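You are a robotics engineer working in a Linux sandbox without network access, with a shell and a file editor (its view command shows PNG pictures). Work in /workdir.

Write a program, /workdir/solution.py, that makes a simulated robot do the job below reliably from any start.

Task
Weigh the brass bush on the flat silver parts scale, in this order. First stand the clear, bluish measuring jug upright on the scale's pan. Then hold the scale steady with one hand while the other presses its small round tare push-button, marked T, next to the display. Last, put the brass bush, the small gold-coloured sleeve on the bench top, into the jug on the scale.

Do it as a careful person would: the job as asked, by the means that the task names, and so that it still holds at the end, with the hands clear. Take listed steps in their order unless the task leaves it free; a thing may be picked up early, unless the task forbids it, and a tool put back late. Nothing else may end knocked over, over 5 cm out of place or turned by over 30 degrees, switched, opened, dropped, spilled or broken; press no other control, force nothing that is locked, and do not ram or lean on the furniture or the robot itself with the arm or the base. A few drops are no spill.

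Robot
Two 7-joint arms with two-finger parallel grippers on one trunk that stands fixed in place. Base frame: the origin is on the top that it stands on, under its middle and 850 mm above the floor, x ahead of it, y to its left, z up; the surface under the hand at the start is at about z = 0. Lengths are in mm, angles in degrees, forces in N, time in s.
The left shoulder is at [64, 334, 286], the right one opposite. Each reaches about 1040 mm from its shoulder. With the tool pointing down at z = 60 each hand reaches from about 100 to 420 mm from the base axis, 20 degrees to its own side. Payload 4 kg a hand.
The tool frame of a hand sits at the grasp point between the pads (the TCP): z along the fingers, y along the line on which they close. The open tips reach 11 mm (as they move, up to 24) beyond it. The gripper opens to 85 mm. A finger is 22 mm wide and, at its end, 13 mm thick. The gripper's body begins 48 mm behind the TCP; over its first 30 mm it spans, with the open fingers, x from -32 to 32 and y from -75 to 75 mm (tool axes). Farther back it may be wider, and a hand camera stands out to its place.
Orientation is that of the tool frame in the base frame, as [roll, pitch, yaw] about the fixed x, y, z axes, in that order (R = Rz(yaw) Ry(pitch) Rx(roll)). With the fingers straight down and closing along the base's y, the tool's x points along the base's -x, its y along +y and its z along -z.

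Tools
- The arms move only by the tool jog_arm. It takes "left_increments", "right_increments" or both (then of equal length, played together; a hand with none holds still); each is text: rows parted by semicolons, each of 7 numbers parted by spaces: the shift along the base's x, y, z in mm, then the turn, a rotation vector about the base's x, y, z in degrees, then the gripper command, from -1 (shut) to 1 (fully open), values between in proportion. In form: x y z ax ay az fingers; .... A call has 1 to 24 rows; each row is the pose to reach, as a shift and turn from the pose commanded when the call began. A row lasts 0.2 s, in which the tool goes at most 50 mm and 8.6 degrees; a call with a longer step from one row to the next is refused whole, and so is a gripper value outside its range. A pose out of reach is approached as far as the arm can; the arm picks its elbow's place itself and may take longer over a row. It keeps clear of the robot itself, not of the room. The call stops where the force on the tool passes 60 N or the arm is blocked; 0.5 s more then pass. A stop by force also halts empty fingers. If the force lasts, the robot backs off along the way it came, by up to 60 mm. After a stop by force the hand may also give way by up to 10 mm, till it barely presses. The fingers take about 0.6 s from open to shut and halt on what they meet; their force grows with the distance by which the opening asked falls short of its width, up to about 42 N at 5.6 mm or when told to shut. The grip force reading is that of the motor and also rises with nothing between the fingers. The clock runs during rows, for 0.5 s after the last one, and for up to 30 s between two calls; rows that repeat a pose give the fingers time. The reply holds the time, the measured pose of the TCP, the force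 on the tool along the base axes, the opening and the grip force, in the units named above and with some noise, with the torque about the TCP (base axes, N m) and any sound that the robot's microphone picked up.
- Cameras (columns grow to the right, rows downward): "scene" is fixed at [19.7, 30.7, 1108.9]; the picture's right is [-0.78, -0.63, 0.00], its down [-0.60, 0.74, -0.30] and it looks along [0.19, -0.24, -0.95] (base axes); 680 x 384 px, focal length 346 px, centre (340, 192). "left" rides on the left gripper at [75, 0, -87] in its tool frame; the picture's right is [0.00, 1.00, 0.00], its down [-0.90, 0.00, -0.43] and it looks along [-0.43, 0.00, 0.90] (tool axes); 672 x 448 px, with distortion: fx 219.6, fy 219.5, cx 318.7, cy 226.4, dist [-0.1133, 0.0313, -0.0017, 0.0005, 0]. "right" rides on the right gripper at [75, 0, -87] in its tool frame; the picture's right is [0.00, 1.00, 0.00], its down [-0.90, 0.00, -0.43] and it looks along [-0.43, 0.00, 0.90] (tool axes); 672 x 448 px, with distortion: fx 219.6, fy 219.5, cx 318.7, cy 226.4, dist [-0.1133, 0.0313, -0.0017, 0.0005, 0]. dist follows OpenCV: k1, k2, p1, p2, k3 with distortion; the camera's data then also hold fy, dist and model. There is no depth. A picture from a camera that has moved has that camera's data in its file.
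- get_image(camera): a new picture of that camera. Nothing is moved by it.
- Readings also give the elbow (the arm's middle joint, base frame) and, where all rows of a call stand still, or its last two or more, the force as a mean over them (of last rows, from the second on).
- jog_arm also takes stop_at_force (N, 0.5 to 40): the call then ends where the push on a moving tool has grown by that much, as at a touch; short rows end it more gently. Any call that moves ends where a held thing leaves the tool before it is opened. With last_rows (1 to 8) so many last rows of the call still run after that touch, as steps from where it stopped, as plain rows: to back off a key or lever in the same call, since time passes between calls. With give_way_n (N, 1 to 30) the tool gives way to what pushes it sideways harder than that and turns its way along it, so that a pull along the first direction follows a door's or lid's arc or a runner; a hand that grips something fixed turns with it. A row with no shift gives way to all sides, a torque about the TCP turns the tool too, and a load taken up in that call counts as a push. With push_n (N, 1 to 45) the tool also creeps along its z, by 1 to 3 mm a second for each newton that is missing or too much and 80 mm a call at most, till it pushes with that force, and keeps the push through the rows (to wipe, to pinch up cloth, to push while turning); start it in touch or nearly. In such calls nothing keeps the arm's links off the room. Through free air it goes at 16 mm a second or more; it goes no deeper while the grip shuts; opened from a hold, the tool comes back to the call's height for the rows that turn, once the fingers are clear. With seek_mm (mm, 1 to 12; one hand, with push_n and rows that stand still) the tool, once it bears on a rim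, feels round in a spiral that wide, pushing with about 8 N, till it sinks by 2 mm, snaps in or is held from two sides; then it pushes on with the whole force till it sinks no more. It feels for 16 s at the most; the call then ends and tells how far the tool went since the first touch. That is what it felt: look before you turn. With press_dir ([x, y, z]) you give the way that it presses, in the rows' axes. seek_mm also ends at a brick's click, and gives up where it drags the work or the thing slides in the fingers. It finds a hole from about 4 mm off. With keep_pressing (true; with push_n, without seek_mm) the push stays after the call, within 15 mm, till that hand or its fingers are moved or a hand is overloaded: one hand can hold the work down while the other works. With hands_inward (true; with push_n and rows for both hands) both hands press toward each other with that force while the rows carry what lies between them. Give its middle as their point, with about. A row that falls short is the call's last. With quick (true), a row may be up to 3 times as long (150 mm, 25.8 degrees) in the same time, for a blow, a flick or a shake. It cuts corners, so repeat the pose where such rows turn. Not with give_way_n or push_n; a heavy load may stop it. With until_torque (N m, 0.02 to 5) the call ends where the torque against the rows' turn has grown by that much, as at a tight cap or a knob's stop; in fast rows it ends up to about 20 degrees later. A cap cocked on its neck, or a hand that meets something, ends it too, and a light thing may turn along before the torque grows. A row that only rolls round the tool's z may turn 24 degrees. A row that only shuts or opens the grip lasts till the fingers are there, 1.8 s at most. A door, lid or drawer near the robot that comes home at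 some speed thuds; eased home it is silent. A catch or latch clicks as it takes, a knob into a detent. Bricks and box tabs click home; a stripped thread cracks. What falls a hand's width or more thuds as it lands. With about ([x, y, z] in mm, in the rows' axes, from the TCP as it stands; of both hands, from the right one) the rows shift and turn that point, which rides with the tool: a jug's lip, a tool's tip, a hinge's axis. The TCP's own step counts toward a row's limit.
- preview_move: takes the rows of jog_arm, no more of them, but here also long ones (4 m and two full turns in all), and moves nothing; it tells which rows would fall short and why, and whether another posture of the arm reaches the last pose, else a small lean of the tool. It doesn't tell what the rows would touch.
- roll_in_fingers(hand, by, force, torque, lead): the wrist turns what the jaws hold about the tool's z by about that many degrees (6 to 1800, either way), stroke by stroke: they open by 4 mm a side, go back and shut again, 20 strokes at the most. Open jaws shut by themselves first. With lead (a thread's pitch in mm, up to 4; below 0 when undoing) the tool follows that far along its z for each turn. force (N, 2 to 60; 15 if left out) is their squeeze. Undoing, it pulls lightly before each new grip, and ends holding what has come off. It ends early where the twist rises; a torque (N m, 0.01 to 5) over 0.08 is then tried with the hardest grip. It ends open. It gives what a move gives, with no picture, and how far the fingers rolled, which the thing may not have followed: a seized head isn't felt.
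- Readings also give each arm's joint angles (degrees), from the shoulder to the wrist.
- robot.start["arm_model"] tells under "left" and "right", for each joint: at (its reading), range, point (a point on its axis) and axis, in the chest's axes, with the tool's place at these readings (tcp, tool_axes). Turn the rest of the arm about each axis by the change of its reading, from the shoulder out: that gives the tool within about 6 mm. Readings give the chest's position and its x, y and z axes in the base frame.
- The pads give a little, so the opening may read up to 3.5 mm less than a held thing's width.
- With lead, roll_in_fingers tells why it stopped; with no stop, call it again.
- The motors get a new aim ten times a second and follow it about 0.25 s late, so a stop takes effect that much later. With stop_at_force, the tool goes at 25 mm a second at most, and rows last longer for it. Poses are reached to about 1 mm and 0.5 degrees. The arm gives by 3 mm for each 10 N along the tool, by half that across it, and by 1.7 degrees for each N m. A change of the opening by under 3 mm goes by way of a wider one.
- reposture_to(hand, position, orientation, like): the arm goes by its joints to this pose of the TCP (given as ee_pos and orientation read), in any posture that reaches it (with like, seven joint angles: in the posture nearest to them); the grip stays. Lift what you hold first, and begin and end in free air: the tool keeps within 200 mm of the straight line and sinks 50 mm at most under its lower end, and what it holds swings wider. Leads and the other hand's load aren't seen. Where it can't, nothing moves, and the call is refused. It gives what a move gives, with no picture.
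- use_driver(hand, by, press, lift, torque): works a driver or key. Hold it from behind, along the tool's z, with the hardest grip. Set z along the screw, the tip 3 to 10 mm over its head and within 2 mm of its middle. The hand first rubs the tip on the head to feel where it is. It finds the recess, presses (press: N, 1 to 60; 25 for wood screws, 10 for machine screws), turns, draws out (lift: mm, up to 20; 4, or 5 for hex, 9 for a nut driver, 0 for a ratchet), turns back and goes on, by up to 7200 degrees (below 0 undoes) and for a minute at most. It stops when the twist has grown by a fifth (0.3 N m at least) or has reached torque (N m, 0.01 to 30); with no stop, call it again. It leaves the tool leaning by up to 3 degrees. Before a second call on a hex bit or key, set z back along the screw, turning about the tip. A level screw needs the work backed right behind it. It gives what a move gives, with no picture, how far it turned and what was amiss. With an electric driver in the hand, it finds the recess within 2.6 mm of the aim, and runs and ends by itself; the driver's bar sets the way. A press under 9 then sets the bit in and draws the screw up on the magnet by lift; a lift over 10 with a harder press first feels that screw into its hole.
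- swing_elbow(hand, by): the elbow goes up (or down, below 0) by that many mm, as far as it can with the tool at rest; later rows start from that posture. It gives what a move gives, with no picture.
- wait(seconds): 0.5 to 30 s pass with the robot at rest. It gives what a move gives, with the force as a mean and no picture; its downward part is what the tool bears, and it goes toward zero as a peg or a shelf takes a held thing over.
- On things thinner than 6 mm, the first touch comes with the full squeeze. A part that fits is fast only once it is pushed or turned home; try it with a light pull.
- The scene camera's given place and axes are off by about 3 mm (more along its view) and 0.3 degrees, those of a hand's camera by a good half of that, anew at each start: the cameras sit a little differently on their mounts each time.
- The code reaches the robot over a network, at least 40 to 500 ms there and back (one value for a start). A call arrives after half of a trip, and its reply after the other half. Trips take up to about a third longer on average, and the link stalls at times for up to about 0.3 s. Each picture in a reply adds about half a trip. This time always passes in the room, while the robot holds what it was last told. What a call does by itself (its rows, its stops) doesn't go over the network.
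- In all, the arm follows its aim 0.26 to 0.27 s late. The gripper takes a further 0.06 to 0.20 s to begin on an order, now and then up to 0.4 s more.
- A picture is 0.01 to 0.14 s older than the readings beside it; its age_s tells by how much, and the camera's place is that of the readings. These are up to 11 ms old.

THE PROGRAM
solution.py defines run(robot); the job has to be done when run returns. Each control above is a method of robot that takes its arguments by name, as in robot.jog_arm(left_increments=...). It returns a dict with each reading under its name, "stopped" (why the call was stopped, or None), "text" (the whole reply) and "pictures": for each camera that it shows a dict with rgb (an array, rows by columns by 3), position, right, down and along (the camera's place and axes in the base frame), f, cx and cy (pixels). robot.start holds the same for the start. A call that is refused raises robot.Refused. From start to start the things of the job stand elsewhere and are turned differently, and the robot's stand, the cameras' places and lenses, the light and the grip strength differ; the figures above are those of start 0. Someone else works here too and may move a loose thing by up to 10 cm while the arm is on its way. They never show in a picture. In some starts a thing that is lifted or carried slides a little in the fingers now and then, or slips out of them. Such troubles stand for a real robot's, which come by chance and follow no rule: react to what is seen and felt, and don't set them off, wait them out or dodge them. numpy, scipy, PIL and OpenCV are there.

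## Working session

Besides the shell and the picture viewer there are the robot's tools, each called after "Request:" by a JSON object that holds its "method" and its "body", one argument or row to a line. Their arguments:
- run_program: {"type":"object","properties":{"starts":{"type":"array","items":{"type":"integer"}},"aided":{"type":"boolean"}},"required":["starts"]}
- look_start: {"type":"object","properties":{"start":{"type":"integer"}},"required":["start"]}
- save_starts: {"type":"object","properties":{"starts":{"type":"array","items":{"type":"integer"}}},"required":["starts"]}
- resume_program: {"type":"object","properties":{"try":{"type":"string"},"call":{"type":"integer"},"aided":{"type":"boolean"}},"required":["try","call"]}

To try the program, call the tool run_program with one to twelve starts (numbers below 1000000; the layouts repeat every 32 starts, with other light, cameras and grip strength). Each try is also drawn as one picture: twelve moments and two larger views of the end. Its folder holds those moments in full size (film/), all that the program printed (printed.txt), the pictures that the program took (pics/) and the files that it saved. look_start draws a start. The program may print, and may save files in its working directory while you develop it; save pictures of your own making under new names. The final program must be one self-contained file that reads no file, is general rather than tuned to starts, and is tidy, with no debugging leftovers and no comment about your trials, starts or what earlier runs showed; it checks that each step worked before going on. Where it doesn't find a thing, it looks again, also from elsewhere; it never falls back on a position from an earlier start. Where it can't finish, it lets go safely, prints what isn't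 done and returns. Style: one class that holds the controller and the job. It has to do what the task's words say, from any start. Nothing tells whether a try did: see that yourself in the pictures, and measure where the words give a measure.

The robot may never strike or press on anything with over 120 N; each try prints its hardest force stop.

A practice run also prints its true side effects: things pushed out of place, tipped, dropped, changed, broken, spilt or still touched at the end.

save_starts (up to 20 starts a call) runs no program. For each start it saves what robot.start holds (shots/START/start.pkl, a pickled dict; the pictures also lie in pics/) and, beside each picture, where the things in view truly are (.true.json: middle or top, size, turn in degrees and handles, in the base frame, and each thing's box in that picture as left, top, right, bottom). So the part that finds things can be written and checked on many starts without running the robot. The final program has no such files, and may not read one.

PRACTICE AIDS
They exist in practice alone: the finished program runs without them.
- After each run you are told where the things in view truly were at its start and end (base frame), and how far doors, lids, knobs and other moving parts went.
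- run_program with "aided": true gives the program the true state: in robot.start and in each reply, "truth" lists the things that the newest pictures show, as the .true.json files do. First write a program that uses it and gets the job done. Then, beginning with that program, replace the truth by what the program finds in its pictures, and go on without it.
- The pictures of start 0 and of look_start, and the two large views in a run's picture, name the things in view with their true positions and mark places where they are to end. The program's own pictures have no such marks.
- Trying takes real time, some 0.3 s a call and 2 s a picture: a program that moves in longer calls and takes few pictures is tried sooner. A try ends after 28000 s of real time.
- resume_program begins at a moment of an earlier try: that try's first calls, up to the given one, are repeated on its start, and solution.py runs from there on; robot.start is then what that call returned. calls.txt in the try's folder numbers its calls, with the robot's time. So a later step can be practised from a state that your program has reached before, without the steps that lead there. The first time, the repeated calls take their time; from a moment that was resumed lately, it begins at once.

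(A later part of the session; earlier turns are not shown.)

```bash
cd /workdir && sed -n 1,430p src/e_job.py
```

```text
# ---------------------------------------------------------------- the controller and the job
class BushWeigher:
    """Looks, plans and moves both arms; whatever goes wrong in a step raises RuntimeError."""

    STEPS = ("standing the jug on the scale", "taring the scale", "putting the bush into the jug")
    ROUNDS, PATIENCE, TRIES = 32, 9, 5
    HOLD_FORCE = 10.0
    PINCH_OPENING, BUSH_OPENING = 48.0, 62.0
    JUG_HOVER, JUG_CARRY, BUSH_HOVER, TOUCH_HOVER = 95.0, 38.0, 60.0, 32.0
    BUSH_DEPTH, DROP_HOVER, LOOKOUT_HEIGHT = 54.0, 112.0, 420.0

    def __init__(self, robot):
        self.robot = robot
        self.state = robot.start
        self.opening = {hand: FULL_OPENING for hand in HANDS}
        self.load = {hand: None for hand in HANDS}
        self.free_height = {hand: 0.0 for hand in HANDS}
        self.failed_postures = {hand: [] for hand in HANDS}
        self.random = np.random.default_rng(0)
        self.locators = dict(LOCATORS)
        self.places, self.lost = {}, set(LOCATORS)
        self.empty = (apart(CELLS[..., None, :], ROBOT_FEET) < 110).any(-1)
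        self.filled = np.zeros_like(self.empty)
        self.clutter_distance = None
        self.tared = False
        self.steps_done = 0

    # ------------------------------------------------------------ readings
    @staticmethod
    def other(hand):
        return HANDS[hand == "left"]

    def joints(self, hand):
        return np.array(self.state[f"{hand}_joint angles"], float)

    def pose(self, hand):
        axes = Rotation.from_euler("xyz", self.state[f"{hand}_orientation"], degrees=True)
        return pose_from(self.state[f"{hand}_ee_pos"], axes.as_matrix())

    def width(self, hand):
        return self.state[f"{hand}_gripper_width"]

    def tool(self, hand):
        """Balls that cover the gripper and what it holds, in the tool frame."""
        balls = hand_balls(self.width(hand))
        return balls if self.load[hand] is None else np.vstack([balls, self.load[hand]["balls"]])

    def arm(self, hand):
        return arm_balls(hand, self.joints(hand), self.tool(hand))

    def mishap(self, hand, message, joints=None):
        """An error to raise; later plans will shun the posture in which it came about."""
        self.failed_postures[hand].append(self.joints(hand) if joints is None else joints)
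        return RuntimeError(message)

    # ------------------------------------------------------------ looking
    def look(self, camera):
        picture = self.robot.get_image(camera=camera)["pictures"][camera]
        balls = [TRUNK_BALLS]
        for hand in HANDS:
            tool = np.vstack([hand_balls(self.width(hand)), KNUCKLE_BALLS])
            balls += [mirrored(hand, COLUMN_BALLS), arm_balls(hand, self.joints(hand), tool)]
        return make_view(picture, np.vstack(balls))

    def is_credible(self, name, place, eye):
        """A sighting far from the last place counts only for a lost thing, seen steeply."""
        return (alike(place, self.places.get(name), 150)
                or name in self.lost and apart(place, eye) < 1.8 * eye[2])

    def spot(self, names, cameras):
        """Update the places of things from new pictures; tells whether all of them showed."""
        views, all_seen = [self.look(camera) for camera in cameras], True
        for name in names:
            found = ((view["position"], self.locators[name](view, self.places)) for view in views)
            found = [(np.linalg.norm(eye - place[:3]), place) for eye, place in found
                     if place is not None and self.is_credible(name, place, eye)]
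            if not found:
                all_seen = False
                continue
            distance, place = min(found, key=lambda sighting: sighting[0])
            if distance < 450 or not alike(place, self.places.get(name), 25):
                self.places[name] = place
            self.lost.discard(name)
        self.note_clutter(views)
        return all_seen

    def note_clutter(self, views):
        """Keep track of the space that things other than those of the job may fill."""
        for empty, filled in map(carve, views):
            self.empty |= empty
            self.filled |= filled
        for name in self.places.keys() - self.lost:
            self.empty[apart(CELLS, self.places[name]) < FOOTPRINTS[name]] = True
        clutter = np.logical_and.accumulate(~self.empty, -1) & self.filled
        self.clutter_distance = CELL * (ndimage.distance_transform_edt(~clutter) - 0.5)

    def spot_from(self, name, hand):
        """Look for a thing, from close by if this hand's camera shows it."""
        return self.spot([name], [hand]) or self.spot([name], ["scene", self.other(hand)])

    def confirm(self, name, hand):
        if not self.spot_from(name, hand):
            self.lost.add(name)
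            raise self.mishap(hand, f"the {name} is not in sight")

    def check_unmoved(self, name, before, distance, degrees=180.0):
        if not alike(self.places[name], before, distance, degrees):
            raise RuntimeError(f"the {name} is not where it was seen before")

    def mind_jug(self, hand):
        """Before a hand goes down beside the jug, see that it has not been moved into the way."""
        before = self.places.get("jug")
        if before is not None and self.spot_from("jug", hand):
            self.check_unmoved("jug", before, 16)

    def lookouts(self, points):
        """Bring a hand's camera high over each point in turn, and yield that hand."""
        yaws, leans = combinations(range(0, 360, 45), (0, 20))
        for point in points:
            poses = make_pose([*point[:2], self.LOOKOUT_HEIGHT], yaws, 0.0, leans)
            poses[:, :3] -= pose_axes(poses) @ HAND_CAMERA
            options = []
            for hand in HANDS:
                cost, joints = self.rate_poses(hand, poses, 0.0, self.tool(hand),
                                               self.parked_partner(hand), start=self.joints(hand))
                options += [(cost[k], hand, joints[k, 0]) for k in ranked(cost)[:1]]
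            if options:
                _, hand, joints = min(options, key=lambda option: option[0])
                self.travel({hand: joints})
                yield hand

    def search(self, name):
        """If a thing is lost, look for it from above: where it was last, then all over the bench."""
        if name in self.lost:
            last = [self.places[name]] if name in self.places else []
            if not any(self.spot([name], [hand, "scene"])
                       for hand in self.lookouts([*last, *SEARCH_POINTS])):
                raise RuntimeError(f"the {name} cannot be found")

    # ------------------------------------------------------------ moving
    def jog(self, hand, rows, **options):
        """Play rows of shift and turn; returns why the call stopped, if it did."""
        command = 2 * self.opening[hand] / FULL_OPENING - 1
        text = ";".join(" ".join(f"{value:.3f}" for value in (*row, command)) for row in rows)
        self.state = self.robot.jog_arm(**{f"{hand}_increments": text}, **options)
        self.check_load(hand)
        return self.state["stopped"]

    def shift(self, hand, target, speed=120.0, **options):
        """Move the tool in a straight line; returns why it stopped, if it did."""
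        here = self.pose(hand)
        spin = Rotation.from_matrix(pose_axes(target) @ pose_axes(here).T).as_rotvec(degrees=True)
        move = np.concatenate([target[:3] - here[:3], spin])
        count = max(np.linalg.norm(move[:3]) / (0.2 * speed), np.linalg.norm(spin) / 5)
        count = min(int(count) + 1, 24)
        stopped = self.jog(hand, np.linspace(0, move, count + 1)[1:], **options)
        if not stopped and np.linalg.norm(self.pose(hand)[:3] - target[:3]) > 6:
            raise self.mishap(hand, f"the {hand} hand fell short of its aim")
        return stopped

    def rise(self, hand, height, speed=70.0):
        self.shift(hand, raised(self.pose(hand), height), speed)

    def retreat(self, hand):
        """Go straight back up to where the hand is known to be free."""
        for _ in range(2):  # The first move after a slip is cut short.
            height = self.free_height[hand] - self.pose(hand)[2]
            if height > 3:
                self.jog(hand, np.linspace(0, [0, 0, height, 0, 0, 0], int(height / 15) + 2)[1:])
        self.free_height[hand] = 0.0

    def set_opening(self, hand, opening):
        if opening != self.opening[hand]:
            self.opening[hand] = opening
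            self.jog(hand, np.zeros((1, 6)))

    def wait(self, seconds):
        self.state = self.robot.wait(seconds=seconds)

    def follow(self, hand, corners):
        """Go through these postures, in steps short enough to stay on the planned path."""
        for corner in corners:
            start = self.joints(hand)
            if self.lowest(hand, corner) < JUG_HEIGHT + SCALE_TOP < self.lowest(hand, start):
                self.mind_jug(hand)
            count = int(np.abs(corner - start)[:6].max() / 55) + 1
            for joints in np.linspace(start, corner, count + 1)[1:]:
                position, axes = tool_frame(hand, joints)
                orientation = Rotation.from_matrix(axes).as_euler("xyz", degrees=True)
                try:
                    self.state = self.robot.reposture_to(
                        hand=hand, position=position.tolist(), orientation=orientation.tolist(),
                        like=joints.tolist())
                except self.robot.Refused as refusal:
                    raise self.mishap(hand, f"a move was refused: {refusal}", joints) from refusal
                self.free_height[hand] = position[2]
                self.check_load(hand)
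                if self.state["stopped"]:
                    raise self.mishap(hand, f"the {hand} arm was stopped: {self.state['stopped']}")

    def parked(self, hand):
        """A posture with the hand raised on its own side, out of the other arm's way."""
        joints = self.joints(hand)
        if np.abs(joints - PARKED)[:6].max() < 8:
            return joints
        return np.append(PARKED[:6], np.clip(joints[6], -150, 150))

    def travel(self, goals):
        """Take the arms to these postures, in an order in which neither blocks the other.

        An arm that has no goal is parked.
        """
        a, b = sorted(((hand, goals.get(hand, self.parked(hand))) for hand in HANDS),
                      key=lambda move: move[0] in goals)
        a_aside, b_aside = ((hand, self.parked(hand)) for hand, _ in (a, b))
        for moves in ([a, b], [b, a], [b_aside, a, b], [a_aside, b, a],
                      [a_aside, b_aside, a, b], [b_aside, a_aside, b, a]):
            routes = self.routes(moves)
            if routes is not None:
                for hand, corners in routes:
                    self.follow(hand, corners)
                return
        for hand, goal in goals.items():
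            self.failed_postures[hand].append(goal)
        raise RuntimeError("the arms have no free way")

    # ------------------------------------------------------------ planning
    def clearance(self, hand, balls, partner, touching=None):
        """Least gap from an arm's balls to the robot, the bench and the known things.

        touching is the name of a thing that the fingers may meet, and how far the rest of the
        hand may go down into it.
        """
        fixed = [TRUNK_BALLS, mirrored(self.other(hand), COLUMN_BALLS)]
        gap = gaps(balls, np.vstack(fixed + ([] if partner is None else [partner]))).min(-1)
        lower, upper = balls[..., UPPER_ARM_BALLS + 3:, :], balls[..., :UPPER_ARM_BALLS, :]
        gap = np.minimum(gap, gaps(lower, mirrored(hand, COLUMN_BALLS)).min(-1))
        gap = np.minimum(gap, gaps(lower, upper).min(-1))
        body = balls[..., :BODY_BALLS, :]
        gap = np.minimum(gap, (body[..., 2] - body[..., 3]).min(-1) - SCALE_TOP)
        for name in POSTS.keys() & self.places.keys():
            posts = np.c_[on_thing(self.places[name], POSTS[name][:, :3]), POSTS[name][:, 3:]]
            if touching and name == touching[0]:
                near = 2 * post_gaps(body, posts - [0, 0, touching[1], 0, 0])
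            else:
                near = post_gaps(balls, posts)
            gap = np.minimum(gap, near.min(-1))
        return gap

    def clutter_cost(self, balls):
        """How near the balls come to space that other things on the bench may fill."""
        cells = np.moveaxis((balls[..., :3] - CELLS[0, 0, 0]) / CELL, -1, 0)
        gap = ndimage.map_coordinates(self.clutter_distance, cells, order=1, mode="nearest")
        gap += np.maximum(balls[..., 2] - CLUTTER_TOP, 0) - balls[..., 3]
        return 12 * np.sqrt((shortfall(np.maximum(gap, -15), 30) ** 2).sum(-1))

    def posture_cost(self, hand, joints, tool, partner, touching=None):
        """How cramped postures are; infinite for those that cannot be used."""
        cost = np.full(joints.shape[:-1], np.inf)
        usable = joint_room(joints) > 2.5
        parts = [np.zeros(0)]
        for start in range(0, usable.sum(), 1000):
            chunk = joints[usable][start:start + 1000]
            balls = arm_balls(hand, chunk, tool)
            gap = self.clearance(hand, balls, partner, touching)
            part = (40 * shortfall(joint_room(chunk), 18) + 10 * shortfall(abs(chunk[:, 5]), 20)
                    + 50 * shortfall(gap, 40) + self.clutter_cost(balls))
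            for failed in self.failed_postures[hand]:
                part += 80 * shortfall(np.abs(chunk - failed).max(-1), 40)
            parts.append(np.where(gap > 3, part, np.inf))
        cost[usable] = np.concatenate(parts)
        return cost

    def rate_poses(self, hand, poses, hover, tool, partner, touching=None, start=None):
        """Cost of coming down onto each pose from above, and the postures above and on it."""
        joints = solve_arm(hand, raised(poses, hover)[:, None], ARM_STYLES)
        natural = (joint_room(joints) > 2.5) & (np.abs(joints[..., [2, 4]]).max(-1) < 115)
        index, style = np.nonzero(natural)
        above = joints[index, style]
        pairs = np.stack([above, nudge_arm(hand, poses[index], above)], 1)
        cost = self.posture_cost(hand, pairs, tool, partner, touching).max(-1)
        cost += 0.1 * np.abs(ARM_STYLES[style, 0]) + 0.05 * np.abs(above[:, [2, 4]]).sum(-1)
        if start is not None:
            cost += 0.04 * np.abs(above - start).max(-1)
        best_cost, best = np.full(len(poses), np.inf), np.zeros((len(poses), 2, 7))
        for k in np.argsort(-cost):
            best_cost[index[k]], best[index[k]] = cost[k], pairs[k]
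        return best_cost, best

    def parked_partner(self, hand):
        return arm_balls(self.other(hand), PARKED, hand_balls(FULL_OPENING))

    def lowest(self, hand, joints):
        """Height of the lowest point of the forearm, the hand and its load."""
        balls = arm_balls(hand, joints, self.tool(hand))[..., UPPER_ARM_BALLS - 2:, :]
        return (balls[..., 2] - balls[..., 3]).min(-1)

    def gap(self, hand, joints):
        return self.clearance(hand, arm_balls(hand, joints, self.tool(hand)),
                              self.arm(self.other(hand)))

    def is_free(self, hand, corners, margin):
        """Whether a path keeps a margin, and its height, wherever its two ends do."""
        path = joint_path(corners)
        room, height = joint_room(path), self.lowest(hand, path)
        if (room.min() < min(2, room[[0, -1]].min())
                or height.min() < min(CLUTTER_TOP, height[[0, -1]].min() - 6)):
            return False
        gap = self.gap(hand, path)
        return gap.min() > min(margin, gap[[0, -1]].min() - 3)

    def way_up(self, hand, joints):
        """Postures from this one steeply up to above all clutter."""
        reach, angle, righting = combinations((0, 25, 55), range(0, 360, 45), (0, 12))
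        corners = [joints]
        while self.lowest(hand, corners[-1]) < CLUTTER_TOP:
            pose = pose_from(*tool_frame(hand, corners[-1]))
            poses = np.tile(raised(pose, min(55, CLUTTER_TOP + 15 - self.lowest(hand, corners[-1]))),
                            (len(reach), 1))
            poses[:, :3] += reach[:, None] * heading(angle)
            poses[:, 5] -= np.clip(pose[5], -righting, righting)
            options = nudge_arm(hand, poses, np.tile(corners[-1], (len(poses), 1)))
            cost = 0.1 * (reach + righting) + self.posture_cost(
                hand, options, self.tool(hand), self.arm(self.other(hand)))
            free = (options[k] for k in ranked(cost)
                    if self.is_free(hand, [corners[-1], options[k]], 12))
            corners.append(next(free, None))
            if corners[-1] is None or len(corners) > 12:
                raise RuntimeError(f"the {hand} arm has no way up")
        return self.straightened(hand, corners)

    def straightened(self, hand, corners):
        """Leave out the corners that hardly change a path."""
        def clutter(some):
            return self.clutter_cost(arm_balls(hand, joint_path(some), self.tool(hand))).max()

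        kept, index = [corners[0]], 0
        while index < len(corners) - 1:
            for end in range(len(corners) - 1, index, -1):
                short = [corners[index], corners[end]]
                if end == index + 1 or (self.is_free(hand, short, 20)
                                        and clutter(short) < clutter(corners[index:end + 1]) + 2):
                    break
            kept.append(corners[end])
            index = end
        return kept

    def way_across(self, hand, first, last):
        """Postures to pass between two high ones, so as to miss the robot itself."""
        spread = np.array([35, 25, 30, 25, 20, 25, 10.0]) * self.random.uniform(0.2, 1.5, (800, 1))
        vias = (first + last) / 2 + spread * self.random.normal(size=spread.shape)
        vias = vias[(joint_room(vias) > 8) & (self.lowest(hand, vias) > CLUTTER_TOP)]
        vias = vias[self.gap(hand, vias) > 35]
        length = np.linalg.norm(vias - first, axis=-1) + np.linalg.norm(vias - last, axis=-1)
        for detour in itertools.chain([[]], vias[np.argsort(length), None], zip(vias, vias[1:])):
            if self.is_free(hand, [first, *detour, last], 25):
                return list(detour)
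        raise RuntimeError(f"the {hand} arm has no way across")

    def route(self, hand, goal):
        """Postures that lead to goal: up, across above all clutter, and down."""
        start = self.joints(hand)
        if np.abs(goal - start).max() < 1.5:
            return []
        if gaps(arm_balls(hand, goal, self.tool(hand)), self.arm(self.other(hand))).min() < 6:
            raise RuntimeError(f"the other arm is in the {hand} one's place")
        track = tool_frame(hand, joint_path([start, goal]))[0]
        if (apart(track, track[-1]).max() < 110 and np.abs(goal - start).max() < 60
                and self.is_free(hand, [start, goal], 20)):
            return [goal]
        up, down = self.way_up(hand, start), self.way_up(hand, goal)[::-1]
        return up[1:] + self.way_across(hand, up[-1], down[0]) + down

    def routes(self, moves):
        """Routes for moves in a row, each planned for where the others leave the arms, or None."""
        readings, routes = self.state, []
        try:
            for hand, goal in moves:
                routes.append((hand, self.route(hand, goal)))
                self.state = {**self.state, f"{hand}_joint angles": goal}
        except RuntimeError:
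            return None
        finally:
            self.state = readings
        return routes

    def low_route(self, hand, goal):
        """Cost and postures of the best way to carry a load to goal, low over the bench."""
        start = self.joints(hand)
        ends = pose_from(*tool_frame(hand, np.array([start, goal])))
        yaws = np.unwrap(pose_from(*tool_frame(hand, joint_path([start, goal])))[:, 3], period=360)
        ends[:, 3] = yaws[[0, -1]]
        length = max(apart(*ends), 1.0)
        count = int(max(length / 150, np.abs(goal - start)[:6].max() / 35)) + 1
        climbs = [(0.0, 1.0)]
        if ends[1, 2] > ends[0, 2] + 40:
            climbs = [(max(1 - 220 / length, 0), max(1 - 150 / length, 0.01)),
                      (0.0, np.clip(1 - 150 / length, 0.01, 0.15))]
        best = np.inf, None
        for early, climb in enumerate(climbs):
            share = np.linspace(0, 1, max(count, 2) + 1)
            share = np.union1d(share[np.abs(share[:, None] - climb).min(-1) > 0.1], [0, *climb, 1])
            guide = start + np.outer(share, goal - start)
            bow = np.outer(np.sin(np.pi * share), heading(bearing(ends[1] - ends[0]) + 90))
            for bulge in (0, -50, 50, -110, 110, -180, 180, -260, 260):
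                poses = ends[0] + np.outer(share, ends[1] - ends[0])
                poses[:, :3] += bulge * bow
                poses[:, 2] = np.interp(share, climb, ends[:, 2])
                corners = nudge_arm(hand, poses, guide)
                if np.isnan(corners).any() or np.abs(np.diff(corners[:, :6], axis=0)).max() > 54:
                    continue
                path = joint_path(corners)
                gap = self.gap(hand, path)
                path = path[np.argmax((gap > 3) | (gap < gap[0] - 3)):]  # A tight spot may be left.
                cost = self.posture_cost(hand, path, self.tool(hand), self.arm(self.other(hand)))
                cost = (cost.max() + cost.mean()) / 2 + 0.05 * abs(bulge) + 6 * early
                if cost < best[0]:
                    best = cost, corners[1:]
        return best

    def carry(self, hand, poses, hover, extra_cost, touching=None):
        """Carry the load to above the best of these poses; returns that pose's index."""
        tool = self.tool(hand)
        cost, joints = self.rate_poses(hand, poses, hover, tool, self.arm(self.other(hand)),
                                       touching, self.joints(hand))
        cost += extra_cost
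        routes = {k: self.low_route(hand, joints[k, 0]) for k in ranked(cost)[:4]}
        if not routes:
```

```bash
cd /workdir && sed -n 430,840p src/e_job.py
```

```text
        if not routes:
            raise RuntimeError(f"the {hand} hand cannot get there with its load")
        best = min(routes, key=lambda k: cost[k] + routes[k][0])
        if not np.isfinite(routes[best][0]):
            self.travel({hand: joints[best, 0]})
        elif self.load[hand]["name"] == "jug":
            self.feel_way(hand, routes[best][1])
        else:
            self.follow(hand, routes[best][1])
        return best

    def feel_way(self, hand, corners):
        """Take the jug through these postures so slowly that a touch stops it."""
        self.check_jug_hangs(hand)
        for corner in corners:
            met = self.shift(hand, pose_from(*tool_frame(hand, corner)), speed=25, stop_at_force=3)
            self.check_jug_hangs(hand)
            if met:
                raise self.mishap(hand, "the jug met something on its way")
            self.free_height[hand] = self.pose(hand)[2]
            if np.abs(corner - self.joints(hand)).max() > 6:
                self.follow(hand, [corner])

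    # ------------------------------------------------------------ picking up and letting go
    def pick_up(self, name, plan, opening, hover, widths):
        """Come down on a thing while watching it, and grip it."""
        hand, above, grasp_pose = plan
        planned = self.places[name]
        self.set_opening(hand, opening)
        self.travel({hand: above})
        for height in (hover - 22, 0.0):
            self.confirm(name, hand)
            self.check_unmoved(name, planned, 20, 20 if name == "jug" else 180)
            place = np.append(self.places[name][:3], planned[3])
            if self.shift(hand, raised(grasp_pose(place), height), speed=25, stop_at_force=5):
                raise self.mishap(hand, f"the fingers met something on the way down to the {name}")
        self.spot([name], [hand])
        self.check_unmoved(name, place, 12)
        self.set_opening(hand, 0.0)
        if not widths[0] < self.width(hand) < widths[1]:
            self.set_opening(hand, opening)
            raise self.mishap(hand, f"the fingers missed the {name}")
        here = self.pose(hand)
        balls = placed(HELD_BALLS[name], place[:3] - here[:3], turn(2, place[3]))
        self.load[hand] = {"name": name, "width": self.width(hand), "from": here, "place": place,
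                           "balls": placed(balls, np.zeros(3), pose_axes(here).T), "go back": True}
        del self.places[name]

    def place_under(self, hand):
        """Where the load would stand if it were lowered."""
        load, pose = self.load[hand], self.pose(hand)
        turned = pose[3] - load["from"][3]
        position = pose[:3] + turn(2, turned) @ (load["place"][:3] - load["from"][:3])
        return standing(np.append(position, load["place"][3] + turned), self.places["scale"])

    def forget_load(self, hand):
        """From now on expect the load to stand under the hand, till a picture shows it."""
        name, place = self.load[hand]["name"], self.place_under(hand)
        self.places[name], self.load[hand] = place, None
        self.lost.add(name)
        self.free_height[hand] = max(self.free_height[hand], place[2] + POSTS[name][0, 2] + 60)

    def check_load(self, hand):
        load = self.load[hand]
        if load is not None and self.width(hand) < 0.4 * load["width"]:
            self.forget_load(hand)
            raise RuntimeError(f"the {load['name']} slipped out of the {hand} hand")

    def check_jug_hangs(self, hand):
        """A jug that has slid down onto the bench is to be let go there, if clear of the scale."""
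        self.wait(0.5)
        self.check_load(hand)
        if self.state[f"{hand}_mean force"][2] > -JUG_WEIGHT / 2:
            foot = within_thing(self.places["scale"], self.place_under(hand)[:3])
            self.load[hand]["go back"] &= (np.abs(foot[:2]) < SCALE_HALF + JUG_FOOT).all()
            raise RuntimeError("the jug has slid down in the fingers")

    def let_go(self, hand):
        self.forget_load(hand)
        self.set_opening(hand, self.width(hand) + 30)
        self.retreat(hand)

    def put_back(self, hand):
        """Set the load down about where it was taken from or, if it is not to go back, right here."""
        load = self.load[hand]
        if load["go back"]:
            load["go back"] = False
            self.rise(hand, 20.0)
            aside = np.vstack([np.zeros(3), 40 * heading(np.arange(0, 360, 45))])
            self.carry(hand, load["from"] + np.c_[aside, 0 * aside], 58.0, 60 * aside.any(-1))
        floor = self.pose(hand)
        floor[2] = load["from"][2] - load["place"][2] - 25
        self.shift(hand, floor, speed=20, stop_at_force=3)
        self.let_go(hand)

    def recover(self):
        """Set down whatever is held and lift both hands off the work."""
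        for hand in HANDS:
            if self.load[hand] is not None:
                self.put_back(hand)
            self.retreat(hand)

    # ------------------------------------------------------------ step 1: the jug
    def jug_targets(self):
        """Places for the jug on the pan, and a cost for a handle that points at the display."""
        scale, turns = self.places["scale"], np.arange(-180.0, 180.0, 30.0)
        places = np.c_[np.tile(on_thing(scale, PAN), (len(turns), 1)), scale[3] + 90 + turns]
        return places, 20 * (turns / 180) ** 2

    def plan_pinch(self):
        """The hand for the jug, its posture above it, and the pinch as a function of its place."""
        grasps = combinations((-120, -90, -60, 60, 90, 120), (1, -1), (0, -14, 14, -28, 28))
        targets, target_cost = self.jug_targets()
        pinches = pinch_pose(self.places["jug"], grasps)
        tool, options = hand_balls(self.PINCH_OPENING), []
        for hand in HANDS:
            cost, joints = self.rate_poses(hand, pinches, self.JUG_HOVER, tool,
                                           self.parked_partner(hand), ("jug", 0), self.joints(hand))
            cost += 0.6 * np.abs(grasps[2])
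            options += [(cost[k], hand, joints[k, 0], grasps[:, k])
                        for k in np.nonzero(np.isfinite(cost))[0]]
        best = np.inf, None
        for cost, hand, above, grasp in sorted(options, key=lambda option: option[0]):
            if cost > best[0]:
                break
            onward, _ = self.rate_poses(hand, pinch_pose(targets, grasp), self.JUG_CARRY - SCALE_TOP,
                                        tool, self.parked_partner(hand), ("jug", 0), above)
            if cost + (onward + target_cost).min() < best[0]:
                best = cost + (onward + target_cost).min(), (hand, above, grasp)
        if best[1] is None:
            raise RuntimeError("no hand can take the jug to the scale")
        hand, above, grasp = best[1]
        return hand, above, lambda place: pinch_pose(place, grasp)

    def stand_jug_on_scale(self):
        hand, _, grasp_pose = plan = self.plan_pinch()
        self.pick_up("jug", plan, self.PINCH_OPENING, self.JUG_HOVER, (1.8, 12.0))
        self.rise(hand, self.JUG_CARRY - self.load[hand]["place"][2])
        hover = self.JUG_CARRY - SCALE_TOP
        for _ in range(self.TRIES):
            targets, cost = self.jug_targets()
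            choice = self.carry(hand, grasp_pose(targets), hover, cost)
            self.confirm("scale", hand)
            target = np.append(on_thing(self.places["scale"], PAN), targets[choice, 3])
            if apart(target, targets[choice]) > 20:
                continue
            self.shift(hand, raised(grasp_pose(target), hover))
            touched = self.shift(hand, raised(grasp_pose(target), -25), speed=12, stop_at_force=3)
            self.spot(["scale"], [hand])
            if touched and apart(target, on_thing(self.places["scale"], PAN)) < 14:
                self.let_go(hand)
                return
            self.retreat(hand)
        raise RuntimeError("the jug cannot be set on the pan")

    # ------------------------------------------------------------ step 2: the tare
    def touches(self, hand, spots):
        """Ways to put the shut fingers on one of these spots of the scale, cheapest first.

        Each is its cost, the arm's balls there, the posture above, and the spot, yaw and lean.
        """
        scale, tool = self.places["scale"], hand_balls(0.0)
        index, turns, leans = combinations(range(len(spots)), range(0, 360, 18),
                                           (-34, -24, -15, 24, 34, 44, 55, 66))
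        spots = spots[index.astype(int)]
        rear = spots[:, 1] > 0
        spots[:, 1] += rear * TIP_HALF_EDGE * np.abs(heading(turns)[:, 0])
        poses = touch_pose(on_thing(scale, spots), scale[3] + turns, leans)
        cost, joints = self.rate_poses(hand, poses, self.TOUCH_HOVER, tool, None,
                                       start=self.joints(hand))
        outward = -np.sign(leans) * heading(turns)[:, 1]
        rim_cost = np.where(outward > 0.8, 45 - 30 * outward, np.inf)
        cost += 0.2 * np.abs(leans) + np.where(rear, rim_cost, 0)
        return [(cost[k], arm_balls(hand, joints[k, 1], tool), joints[k, 0],
                 (spots[k], poses[k, 3], leans[k])) for k in ranked(cost)]

    def plan_tare(self):
        """The holding hand, then the posture above and the touch for it and for the other hand."""
        best = np.inf, None
        for holder in HANDS:
            holds = self.touches(holder, HOLD_SPOTS)
            if not holds:
                continue
            hold_cost, hold_balls = (np.array([hold[k] for hold in holds]) for k in (0, 1))
            for press_cost, press_balls, *press in self.touches(self.other(holder), BUTTON[None]):
                gap = gaps(hold_balls, press_balls).min(-1)
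                cost = np.where(gap > 10, press_cost + hold_cost + 60 * shortfall(gap, 55), np.inf)
                if cost.min() < best[0]:
                    best = cost.min(), (holder, holds[cost.argmin()][2:], press)
        if best[1] is None:
            raise RuntimeError("the two hands cannot reach the scale together")
        return best[1]

    def aim_at_scale(self, hand, touch, planned):
        """The pose for a touch, after a close look at the scale."""
        spot, yaw, lean = touch
        self.confirm("scale", hand)
        self.check_unmoved("scale", planned, 18, 8)
        return touch_pose(on_thing(self.places["scale"], spot), yaw, lean)

    def hold_scale(self, hand, pose):
        if (self.shift(hand, raised(pose, 12), stop_at_force=4)
                or not self.shift(hand, raised(pose, -8), speed=8, stop_at_force=3)):
            raise self.mishap(hand, "the holding hand did not come down on the scale")
        self.jog(hand, np.zeros((8, 6)), push_n=self.HOLD_FORCE, press_dir=[0, 0, -1],
                 keep_pressing=True)
        self.check_hold(hand, pose)

    def check_hold(self, hand, pose):
        if (self.state[f"{hand}_contact_force"][2] < 0.4 * self.HOLD_FORCE
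                or abs(self.pose(hand)[2] - pose[2]) > 8):
            raise self.mishap(hand, "the scale is not held")

    def press_button(self, hand, pose):
        """Press till the button clicks, trying close beside the aim if it does not."""
        for aside in [np.zeros(3), *(6 * heading(pose[3] + np.array([0, 180, 90, 270])))]:
            aim = pose + np.append(aside, np.zeros(3))
            if self.shift(hand, raised(aim, 7), speed=60, stop_at_force=4):
                break
            self.shift(hand, raised(aim, -8), speed=5, stop_at_force=6)
            clicked = "click" in str(self.state.get("heard"))
            self.rise(hand, 10, speed=10)
            if clicked:
                return
        raise self.mishap(hand, "the tare button did not click")

    def display_is_zero(self):
        """Read the display, from above if need be; where it is illegible, the click must do."""
        scale = self.places["scale"]
        points = on_thing(scale, DISPLAY + [[0, -20, 0], [0, -110, 0]])
        for camera in itertools.chain(HANDS, self.lookouts(points)):
            zero = read_display(self.look(camera), scale)
            if zero is not None:
                return zero
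        return True

    def tare(self):
        planned = self.places["scale"]
        holder, (over_hold, hold), (over_button, press) = self.plan_tare()
        presser = self.other(holder)
        for hand in HANDS:
            self.set_opening(hand, 0.0)
        self.travel({holder: over_hold, presser: over_button})
        pose = self.aim_at_scale(holder, hold, planned)
        self.hold_scale(holder, pose)
        self.press_button(presser, self.aim_at_scale(presser, press, self.places["scale"]))
        self.wait(2.0)  # The scale takes its zero a moment after the button is let go.
        self.check_hold(holder, pose)
        self.jog(holder, np.outer(range(1, 7), [0, 0, 1, 0, 0, 0]))
        self.recover()
        self.tared = self.display_is_zero()
        if not self.tared:
            raise self.mishap(holder, "the display does not read zero", over_hold)

    # ------------------------------------------------------------ step 3: the bush
    def drop_poses(self, width):
        """Tool poses as deep in the tapering jug as leaves the fingers room to open, and their cost.

        They have most room when they close along the line from the handle to the spout.
        """
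        jug = self.places["jug"]
        turns, leans = combinations(range(0, 360, 15), (0, -10, 10, -20, 20))
        roomy = np.abs(np.sin(np.radians(turns))) > 0.95
        mouth = jug[:3] + JUG_HEIGHT * UP - 3 * np.outer(roomy, heading(jug[3]))
        poses = make_pose(mouth, jug[3] + turns, 0.0, leans)
        depth = self.BUSH_DEPTH - 4.3 * max(width - 2 * BUSH_SLEEVE, 0) - np.abs(leans) - 14 * ~roomy
        poses[:, :2] += KNUCKLE_SETBACK * pose_axes(poses)[:, :2, 2]
        askew = np.minimum(np.abs(np.cos(np.radians(turns))), 0.5)
        cost = 0.8 * np.abs(leans) + 12 * askew + 8 * ~roomy
        return raised(poses, -np.maximum(depth, 12)), cost

    def failed_yaws(self, place):
        """The yaws with which a hand has had a mishap right at this place."""
        poses = (pose_from(*tool_frame(hand, joints))
                 for hand in HANDS for joints in self.failed_postures[hand])
        return [pose[3] for pose in poses if np.linalg.norm(pose[:3] - place[:3]) < 70]

    def plan_bush_grip(self):
        """The hand for the bush, its posture above it, and the grip as a function of its place.

        Where the bush lies against something, the fingertips may take it from further back.
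        """
        bush, tool, best = self.places["bush"], hand_balls(self.BUSH_OPENING), (np.inf, None)
        grasps = np.hstack([combinations(range(0, 360, 15), range(-48, 49, 12), [10]),
                            combinations(range(0, 360, 6), (-36, 50), (20, 29))])
        yaws, leans, setbacks = grasps
        grips = bush_pose(bush, grasps)
        gap = scale_gaps(placed(tool, grips[:, :3], pose_axes(grips)), self.places["scale"]).min(-1)
        grip_cost = 0.2 * np.abs(leans) + (leans / 9) ** 2 + (setbacks / 5) ** 2
        grip_cost += 50 * shortfall(gap, 12)
        for yaw in self.failed_yaws(bush):
            grip_cost += 30 * np.cos(np.radians(yaws - yaw)) ** 4
        drops, drop_cost = self.drop_poses(2 * BUSH_SLEEVE)
        for hand in HANDS:
            partner = self.parked_partner(hand)
            cost, joints = self.rate_poses(hand, grips, self.BUSH_HOVER, tool, partner,
                                           ("bush", 0), self.joints(hand))
            onward, _ = self.rate_poses(hand, drops, self.DROP_HOVER, hand_balls(2 * BUSH_SLEEVE),
                                        partner, ("jug", self.BUSH_DEPTH))
            cost += grip_cost + (onward + drop_cost).min()
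            if cost.min() < best[0]:
                best = cost.min(), (hand, joints[cost.argmin(), 0], grasps[:, cost.argmin()])
        if best[1] is None:
            raise RuntimeError("no hand can take the bush to the jug")
        hand, above, grasp = best[1]
        return hand, above, lambda place: bush_pose(place, grasp)

    def take_bush(self):
        """Lift the bush and return the hand; if it is caught by the flange, try other ways first."""
        hand, *_ = plan = self.plan_bush_grip()
        self.pick_up("bush", plan, self.BUSH_OPENING, self.BUSH_HOVER, (22.0, 51.0))
        self.locators["bush"] = locate_handled_bush
        place = self.load[hand]["place"]
        if self.width(hand) > BUSH_SLEEVE + BUSH_FLANGE and len(self.failed_yaws(place)) < 3:
            self.forget_load(hand)
            self.set_opening(hand, self.BUSH_OPENING)
            raise self.mishap(hand, "the bush sits badly between the fingers")
        drawn_back = self.pose(hand)  # Away from what the bush may lie against.
        drawn_back[:2] += drawn_back[:2] - place[:2]
        for height in (10.0, 45.0):
            self.shift(hand, raised(drawn_back, height), speed=70)
        return hand

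    def release_in_jug(self, hand):
        """Open the fingers no more than needed, for the jug is narrow, and draw them out."""
        width = self.width(hand)
        self.forget_load(hand)
        for extra in (4, 8, 14):
            self.set_opening(hand, width + extra)
            self.set_opening(hand, 10.0)
            if self.width(hand) < 16:
                break
            self.rise(hand, 20)
        self.retreat(hand)

    def put_bush_in_jug(self):
        hand = self.take_bush()
        for _ in range(self.TRIES):
            width = self.width(hand)
            poses, cost = self.drop_poses(width)
            choice = self.carry(hand, poses, self.DROP_HOVER, cost, ("jug", self.BUSH_DEPTH))
            self.confirm("jug", hand)
            if not self.jug_is_on_pan():
                raise RuntimeError("the jug has left the middle of the pan")
            pose = self.drop_poses(width)[0][choice]
            if not alike(pose, poses[choice], 20, 20):
                continue
            self.shift(hand, raised(pose, self.DROP_HOVER - 8))
            touched = self.shift(hand, pose, speed=25, stop_at_force=3)
            depth = self.places["jug"][2] + JUG_HEIGHT - self.pose(hand)[2]
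            if depth > 5:
                if touched:
                    self.rise(hand, min(depth, 35))
                self.release_in_jug(hand)
                return
            self.retreat(hand)
        raise RuntimeError("the bush does not go into the jug")

    # ------------------------------------------------------------ the whole job
    def do_next_step(self):
        """See which steps have worked so far, and do the first one that has not."""
        self.spot(LOCATORS, CAMERAS)
        self.search("scale")
        self.search("jug")
        self.steps_done = 0
        if not self.jug_is_on_pan():
            self.tared = self.tared and self.bush_is_in_jug()
            return self.stand_jug_on_scale()
        self.steps_done = 1
        if not self.tared:
            return self.tare()
        self.steps_done = 2
        self.search("bush")
        if not self.bush_is_in_jug():
            return self.put_bush_in_jug()
        self.steps_done = 3

    def jug_is_on_pan(self):
        return apart(self.places["jug"], on_thing(self.places["scale"], PAN)) < 21

    def bush_is_in_jug(self):
        return alike(self.places["jug"], self.places.get("bush"), JUG_FOOT)

    def clear_hands(self):
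        self.travel({})

    def attempt(self, action):
        """Free the hands and act; returns what went wrong, if anything."""
        try:
            self.recover()
            action()
        except (RuntimeError, self.robot.Refused) as trouble:
            print(f"Setback: {trouble}.")
            return str(trouble)
        return None

    def run(self):
        troubles = []
        for _ in range(self.ROUNDS):
            trouble = self.attempt(self.do_next_step)
            troubles += [trouble] if trouble else []
            if self.steps_done == len(self.STEPS) or troubles.count(trouble) == self.PATIENCE:
                break
        undone = list(self.STEPS[self.steps_done:])
        if all(self.attempt(self.clear_hands) for _ in range(self.TRIES)):
            undone.append("clearing the hands")
        print("Not done: " + ", ".join(undone) + "." if undone else "Done.")


def run(robot):
    BushWeigher(robot).run()
```

```bash
cd /workdir && cat src/d_vision.py
```

```text
# ---------------------------------------------------------------- pictures
LIGHT, BLUE, GREEN = range(3)


def project(view, points):
    """Pixel column and row of points; far outside the picture for those behind the camera."""
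    local = (points - view["position"]) @ view["axes"]
    depth = np.maximum(local[..., 2], 0.2 * np.abs(local[..., :2]).max(-1) + 1e-6)
    x, y = local[..., 0] / depth, local[..., 1] / depth
    k1, k2, p1, p2, k3 = view["dist"]
    r2 = np.minimum(x * x + y * y, 5.0)
    gain = 1 + r2 * (k1 + r2 * (k2 + r2 * k3))
    bent = np.stack([x * gain + 2 * p1 * x * y + p2 * (r2 + 2 * x * x),
                     y * gain + 2 * p2 * x * y + p1 * (r2 + 2 * y * y)], -1)
    return bent * view["focal"] + view["centre"]


def make_view(picture, balls):
    """A picture as brightness and tints relative to the bench's wood, with the robot masked."""
    dist = picture.get("dist")
    view = {"position": np.array(picture["position"], float),
            "axes": np.array([picture[axis] for axis in ("right", "down", "along")], float).T,
            "focal": np.array([picture["f"], picture.get("fy") or picture["f"]]),
            "centre": np.array([picture["cx"], picture["cy"]]),
            "dist": np.zeros(5) if dist is None else np.array(dist, float)}
    rgb = cv2.GaussianBlur(np.asarray(picture["rgb"], np.float32), (0, 0), 0.6)
    red, green, blue = np.moveaxis(np.log(rgb + 8), -1, 0)
    layers = np.dstack([(red + green) / 2, blue - red, green - (2 * red + blue) / 3])
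    brown = (np.abs(layers[..., BLUE] + 0.8) < 0.5) & (np.abs(layers[..., GREEN]) < 0.15)
    layers -= np.median(layers[brown] if brown.sum() > 500 else layers.reshape(-1, 3), axis=0)

    robot = np.full(rgb.shape[:2], 1e4, np.float32)
    rays = balls[:, :3] - view["position"]
    ranges = np.linalg.norm(rays, axis=-1)
    for k in np.argsort(-ranges):
        radius, along = balls[k, 3], rays[k] / ranges[k]
        if ranges[k] > radius + 10 and along @ view["axes"][:, 2] > 0.1:
            side = unit(np.cross(along, view["axes"][:, 0]))
            ring = heading(np.arange(0, 360, 20)) @ [side, np.cross(along, side), along]
            spread = radius / np.sqrt(1 - (radius / ranges[k]) ** 2)
            outline = project(view, balls[k, :3] + spread * ring)
            cv2.fillPoly(robot, [outline.round().astype(np.int32)], float(ranges[k] - radius))
    view["layers"] = np.dstack([layers, robot]).astype(np.float32)
    return view


def sample(view, points):
    """Brightness and tints at points; NaN where they are out of the picture or hidden."""
    pixels = project(view, points).reshape(-1, 2).astype(np.float32)
    rows = np.resize(pixels, (len(pixels) // 256 + 1, 256, 2))
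    values = cv2.remap(view["layers"], rows, None, cv2.INTER_LINEAR).reshape(-1, 4)
    values = values[:len(pixels)].reshape(points.shape[:-1] + (4,))
    inside = ((pixels > 0) & (pixels < np.array(view["layers"].shape[1::-1]) - 1)).all(-1)
    shown = (inside.reshape(points.shape[:-1])
             & (values[..., 3] > np.linalg.norm(points - view["position"], axis=-1)))
    return np.where(shown[..., None], values[..., :3], np.nan)


def pixel_size(view, points):
    return np.linalg.norm(points - view["position"], axis=-1) / view["focal"][0]


def mean_shown(values, weights=1.0, least=0.0):
    """Weighted mean of the values that are shown; below the least share, the rest count as 0."""
    weights = np.broadcast_to(weights, values.shape)
    shown = (weights * np.isfinite(values)).sum(-1)
    return np.nansum(weights * values, -1) / np.maximum(shown, least * weights.sum(-1) + 1e-6)


def both_sides(view, points, outward, blur):
    """Samples just inside and just outside an outline."""
    reach = np.maximum(blur, 1.3 * pixel_size(view, points))[..., None]
    return sample(view, points - reach * outward), sample(view, points + reach * outward)


def cone_outline(view, places, foot, top, height):
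    """Points, outward directions and weights along the silhouettes of upright, tapering things."""
    toward = view["position"] - places[:, :3]
    ratio = (foot + (top - foot) * toward[:, 2:] / height) / apart(toward, np.zeros(2))[:, None]
    half = np.degrees(np.arccos(np.clip(ratio, -1, 1)))
    arc, side = np.linspace(-1, 1, 20), np.array([0.2, 0.4, 0.6, 0.8])
    angles = bearing(toward)[:, None] + np.hstack(
        [half * arc, half + 0 * side, 180 + (180 - half) * arc, -half + 0 * side])
    level = np.concatenate([0 * arc, side, 1 + 0 * arc, side[::-1]])[:, None]
    outward = heading(angles)
    points = places[:, None, :3] + (foot + (top - foot) * level) * outward + height * level * UP
    rays = unit(points - view["position"])
    weights = np.linalg.norm(np.roll(rays, 1, 1) - np.roll(rays, -1, 1), axis=-1)
    weights *= np.where(level[:, 0] < 1, ratio < 1, 1) * np.where(level[:, 0] > 0, ratio > -1, 1)
    return points, outward, weights


def rounded_outline(middle, half, corner, count):
    """Points and outward directions along a level rectangle with round corners."""
    points = np.append(half, 0) * heading(np.linspace(0, 360, count, endpoint=False)) * 1.5
    core = np.append(half - corner, 0)
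    nearest = np.clip(points, -core, core)
    outward = unit(points - nearest)
    return middle + nearest + corner * outward, outward


def fit_scale(view, places, blur):
    """How well the scale's plate explains the picture at each place, 1 at best."""
    points, outward = rounded_outline(SCALE_TOP * UP, SCALE_HALF, SCALE_CORNER, 48)
    inner, outer = both_sides(view, on_thing(places[:, None], points),
                              apply(turn(2, places[:, None, 3]), outward), blur)
    edge = np.tanh((inner - outer)[..., BLUE] / 0.2)
    edge[(inner[..., BLUE] > 0.6) & (inner[..., LIGHT] < 0.4)] = 0
    edge[(inner[..., BLUE] > 0.5) & (outer[..., BLUE] > 0.55)] = np.nan
    return mean_shown(np.maximum(edge, -0.1), least=0.4)


def silver_share(view, place):
    """How much of the scale's top looks like silver, or like the jug in front of it."""
    x, y = combinations(range(-75, 76, 15), range(-100, 101, 20))
    values = sample(view, on_thing(place, np.c_[x, y, SCALE_TOP + 0 * x]))
    silver = (np.abs(values[:, BLUE] - 0.45) < 0.3) & (values[:, LIGHT] > -0.7)
    return mean_shown(np.maximum(silver, jug_tint(values)))


def fit_controls(view, places, blur):
    """How well the scale's greenish display and dark button show at each place."""
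    display = rounded_outline(DISPLAY, DISPLAY_HALF, 2.0, 20)
    button = rounded_outline(BUTTON, np.full(2, BUTTON_RADIUS), BUTTON_RADIUS, 12)
    fit = 0
    for (points, outward), contrast in ((display, [0, 0, 1 / 0.06]), (button, [-1 / 0.5, 0, 0])):
        inner, outer = both_sides(view, on_thing(places[:, None], points),
                                  apply(turn(2, places[:, None, 3]), outward), min(blur, 3))
        fit = fit + mean_shown(np.tanh((inner - outer) @ contrast), least=0.8) / 2
    return fit


def jug_tint(values):
    """1 for the tint of the jug, falling to 0 for others."""
    return np.exp(-((values[..., BLUE] - 0.76) / 0.24) ** 4 - ((values[..., GREEN] - 0.1) / 0.06) ** 4
                  - (values[..., LIGHT] / 0.55) ** 4)


def fit_jug(view, places, blur, spout=JUG_SPOUT - JUG_RIM):
    points, outward, weights = cone_outline(view, places, JUG_FOOT, JUG_RIM, JUG_HEIGHT)
    beside = np.abs(wrap(bearing(outward) - places[:, 3:] - 180))
    level = (points[..., 2] - places[:, 2:3]) / JUG_HEIGHT
    points += (spout * shortfall(beside, 48) * level ** 6)[..., None] * outward
    inner, outer = both_sides(view, points, outward, blur)
    edge = np.tanh(np.abs(inner - outer)[..., BLUE] / 0.25) * (1 - jug_tint(outer) / 2)
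    body = jug_tint(sample(view, points - 12 * outward))
    return mean_shown(edge * body, weights, least=0.5)


def fit_handle(view, places):
    """How well the jug's handle and spout show at each place."""
    points = on_thing(places[:, None], HANDLE_LINE)
    along = apply(turn(2, places[:, None, 3]), np.gradient(HANDLE_LINE, axis=0))
    across = 16 * unit(np.cross(along, points - view["position"]))
    left, middle, right = (sample(view, points + k * across)[..., BLUE] for k in (-1, 0, 1))
    ridge = np.tanh((middle - np.maximum(left, right)) / 0.15)
    spout = sample(view, on_thing(places, [-JUG_SPOUT + 6, 0, JUG_HEIGHT - 2]))
    return (np.nan_to_num(np.maximum(ridge, 0), nan=0.25).mean(-1)
            + 0.15 * np.nan_to_num(jug_tint(spout), nan=0.5))


def gold_tint(values):
    """1 for the tint of brass, falling to 0 for wood, orange, lemon and others."""
    blue, green = values[..., BLUE], values[..., GREEN]
    return (np.clip((3 * green - blue - 0.1) / 0.2, 0, 1) * np.clip((0.22 - green) / 0.06, 0, 1)
            * np.clip((green + blue / 3 + 0.42) / 0.1, 0, 1))


def fit_bush(view, places, blur, shape):
    points, outward, weights = cone_outline(view, places + [0, 0, shape[0], 0], *shape[1:])
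    inner, outer = both_sides(view, points, outward, max(blur, 2))
    step = inner - outer
    edge = np.tanh(np.hypot(np.maximum(3 * step[..., GREEN] - step[..., BLUE], 0) / 0.3,
                            step[..., LIGHT] / 0.8))
    body = np.fmax(gold_tint(inner), gold_tint(sample(view, points - 8 * outward)))
    around = sample(view, points + 12 * outward)
    around = np.maximum(gold_tint(around), np.clip(-around[..., BLUE] / 0.4 - 0.5, 0, 1))
    lemon = np.clip((sample(view, points - 6 * outward)[..., GREEN] - 0.2) / 0.06, 0, 1)
    return (mean_shown(edge * body, weights, least=0.6) * (1 - mean_shown(around, weights))
            * (1 - mean_shown(lemon, weights)) ** 2)


def refined(fit, place, turning=0.0):
    """The best place near a rough one; turning is the degrees to try for each mm."""
    x, y, yaw = combinations((0, -1, 1), (0, -1, 1), (0, -turning, turning) if turning else (0,))
    for step in (6.0, 3.0, 1.5, 0.7):
        for _ in range(4):
            trials = place + step * np.c_[x, y, 0 * x, yaw]
            best = fit(trials, step).argmax()
            place = trials[best]
            if not best:
                break
    return place


def peaks(places, scores, spacing, count):
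    """The best places, kept apart from each other."""
    chosen, scores = [], scores.copy()
    while len(chosen) < count and len(scores) and scores.max() > 0.1:
        chosen.append(places[scores.argmax()])
        scores[apart(places, chosen[-1]) < spacing] = 0
    return chosen


def bench_grid(step):
    """Places all over the part of the bench that the arms can reach."""
    x, y = np.meshgrid(np.arange(-250, 850, step), np.arange(-1000, 1000, step), indexing="ij")
    return np.stack([x, y, 0 * x, 0 * x], -1).astype(float)


def standing(places, scale):
    """The places with their feet on the bench or, where it lies under them, on the scale."""
    places = places * [1, 1, 0, 1]
    if scale is not None:
        over = (np.abs(within_thing(scale, places[..., :3])[..., :2]) < SCALE_HALF).all(-1)
        places[..., 2] = SCALE_TOP * over
    return places


def alike(places, known, distance, degrees=180.0):
    """Whether places lie near a known one, if there is one."""
    if known is None:
        return np.zeros(places.shape[:-1], bool)
    return (apart(places, known) < distance) & (np.abs(wrap(places[..., 3] - known[3])) <= degrees)


def best_of(candidates):
    """The place of the highest score, or None."""
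    return max(candidates, key=lambda candidate: candidate[0], default=(0, None))[1]


def aligned_scale(view, place):
    return refined(lambda places, blur: fit_scale(view, places, blur)
                   + fit_controls(view, places, blur) / 2, place, 0.6)


def rough_scales(view):
    """Places where a silver plate of the scale's size may lie."""
    step = 6.0
    grid = bench_grid(step)
    values = sample(view, grid[..., :3] + SCALE_TOP * UP)
    silver = np.clip(values[..., BLUE] / 0.15 - 1.6, -1, 1)
    silver[jug_tint(values) > 0.5] = 0
    silver = np.nan_to_num(silver).astype(np.float32)
    cells = step * np.dstack([*np.mgrid[-27:28, -27:28], np.zeros((55, 55))])
    yaws, responses = np.arange(0.0, 180.0, 10.0), []
    for yaw in yaws:
        outside = (np.abs(cells @ turn(2, yaw))[..., :2] - SCALE_HALF).max(-1)
        band = (np.abs(outside) < 22) * -np.sign(outside)
        responses.append(cv2.filter2D(silver, -1, band / np.abs(band).sum(),
                                      borderType=cv2.BORDER_CONSTANT))
    grid[..., 3] = yaws[np.argmax(responses, 0)]
    return peaks(grid.reshape(-1, 4), np.max(responses, 0).ravel(), 45, 6)


def locate_scale(view, places):
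    """The scale's place; its controls must show unless it lies about as it was last seen."""
    known, found = places.get("scale"), []
    for place in rough_scales(view) + ([] if known is None else [known]):
        place = refined(lambda some, blur: fit_scale(view, some, blur), place, 0.6)
        ends = place + np.array([[0, 0, 0, 0], [0, 0, 0, 180]])
        proof = fit_controls(view, ends, 3) + 0.3 * alike(ends, known, 130, 20)
        place = aligned_scale(view, ends[proof.argmax()])
        fit, controls = fit_scale(view, place[None], 3)[0], fit_controls(view, place[None], 2)[0]
        unmoved = alike(place, known, 20, 8)
        if (fit > 0.55 and silver_share(view, place) > 0.6
                and (controls > 0.3 or alike(place, known, 130, 20))):
            found.append((fit + max(controls, 0) + 0.08 * unmoved,
                          place if controls > 0.3 or unmoved else None))
    return best_of(found)


def locate_jug(view, places):
    """The upright jug's place; its handle must show unless it stands near where it was."""
    known, scale, found = places.get("jug"), places.get("scale"), []
    if view["position"][2] < (SCALE_TOP if known is None else known[2]) + JUG_HEIGHT + 48:
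        return None
    grid = standing(bench_grid(9.0).reshape(-1, 4), scale)
    tint = jug_tint(sample(view, grid[:, None, :3] + np.outer([20, 55, 90, 125], UP)))
    grid = grid[mean_shown(tint, least=0.25) > 0.5]
    for place in peaks(grid, fit_jug(view, grid, 7, 0), 40, 3) + ([] if known is None else [known]):
        for spout in (0, JUG_SPOUT - JUG_RIM):
            place = standing(refined(
                lambda some, blur: fit_jug(view, standing(some, scale), blur, spout), place), scale)
            turned = np.c_[np.tile(place[:3], (120, 1)), np.arange(-180, 180, 3)]
            score = fit_handle(view, turned) + fit_jug(view, turned, 2)
            if alike(place, known, 130):
                score += 0.4 * shortfall(np.abs(wrap(turned[:, 3] - known[3])), 60) ** 0.5
            place = turned[ndimage.gaussian_filter1d(score, 1.5, mode="wrap").argmax()]
        fit, handle = fit_jug(view, place[None], 4)[0], fit_handle(view, place[None])[0]
        if (fit > 0.5 and alike(place, known, 20)
                or fit > 0.62 and (handle > 0.5 or alike(place, known, 130))):
            found.append((fit + 0.05 * alike(place, known, 20), place))
    return best_of(found)


def locate_bush(view, places, shape=BUSH_STANDING):
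    known, scale, found = places.get("bush"), places.get("scale"), []
    grid = standing(bench_grid(5.0), scale)
    tint = np.nan_to_num(gold_tint(sample(view, grid[..., :3] + BUSH_HEIGHT / 2 * UP)))
    grid = grid[ndimage.uniform_filter(tint, 5) > 0.25]
    for place in peaks(grid, fit_bush(view, grid, 4, shape), 25, 4):
        place = standing(refined(
            lambda some, blur: fit_bush(view, standing(some, scale), blur, shape), place), scale)
        score = fit_bush(view, place[None], 4, shape)[0] + 0.1 * alike(place, known, 130)
        if score > 0.65:
            found.append((score, place))
    return best_of(found)


def locate_handled_bush(view, places):
    """Once lifted, the bush may also lie on its side; that counts from above, near where it was."""
    place = locate_bush(view, places)
    if place is None:
        lying, eye = locate_bush(view, places, BUSH_LYING), view["position"]
        if lying is not None and alike(lying, places.get("bush"), 300) and apart(lying, eye) < eye[2]:
            return lying
    return place


LOCATORS = {"scale": locate_scale, "jug": locate_jug, "bush": locate_bush}


def read_display(view, scale):
    """True if the display shows a single digit, False if it shows more, None if it is illegible."""
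    place = aligned_scale(view, scale)
    x, y = np.meshgrid(np.arange(-26.0, 27), np.arange(-7.0, 8))
    values = sample(view, on_thing(place, DISPLAY + np.dstack([x, y, 0 * x])))
    if np.isnan(values).any() or fit_controls(view, place[None], 2)[0] < 0.3:
        return None
    ink = np.percentile(values[..., LIGHT], 85) - np.sort(values[..., LIGHT], 0)[:5].mean(0)
    digit, unit_sign = ink[14:25].max(), ink[29:40].max()
    sides = np.array([ink[1:9].max(), ink[-9:-1].max()]) / max(min(digit, unit_sign), 1e-3)
    if min(digit, unit_sign) < 0.15:
        return None
    return True if sides.max() < 0.35 else False if sides.min() > 0.5 else None


def carve(view):
    """The cells through which a picture shows bare wood, and those where it shows other things."""
    eye = view["position"]
    below = eye[2] - CELLS[..., 2:]
    bench = eye + (CELLS - eye) * eye[2] / np.maximum(below, 40)
    values = sample(view, bench[..., None, :] + 8 * heading([0, 120, 240]))
    shown = np.isfinite(values).all((-1, -2)) & (below[..., 0] > 40)
    wood = (np.abs(values) < [0.7, 0.2, 0.05]).all((-1, -2))
    return shown & wood, shown & ~wood
```

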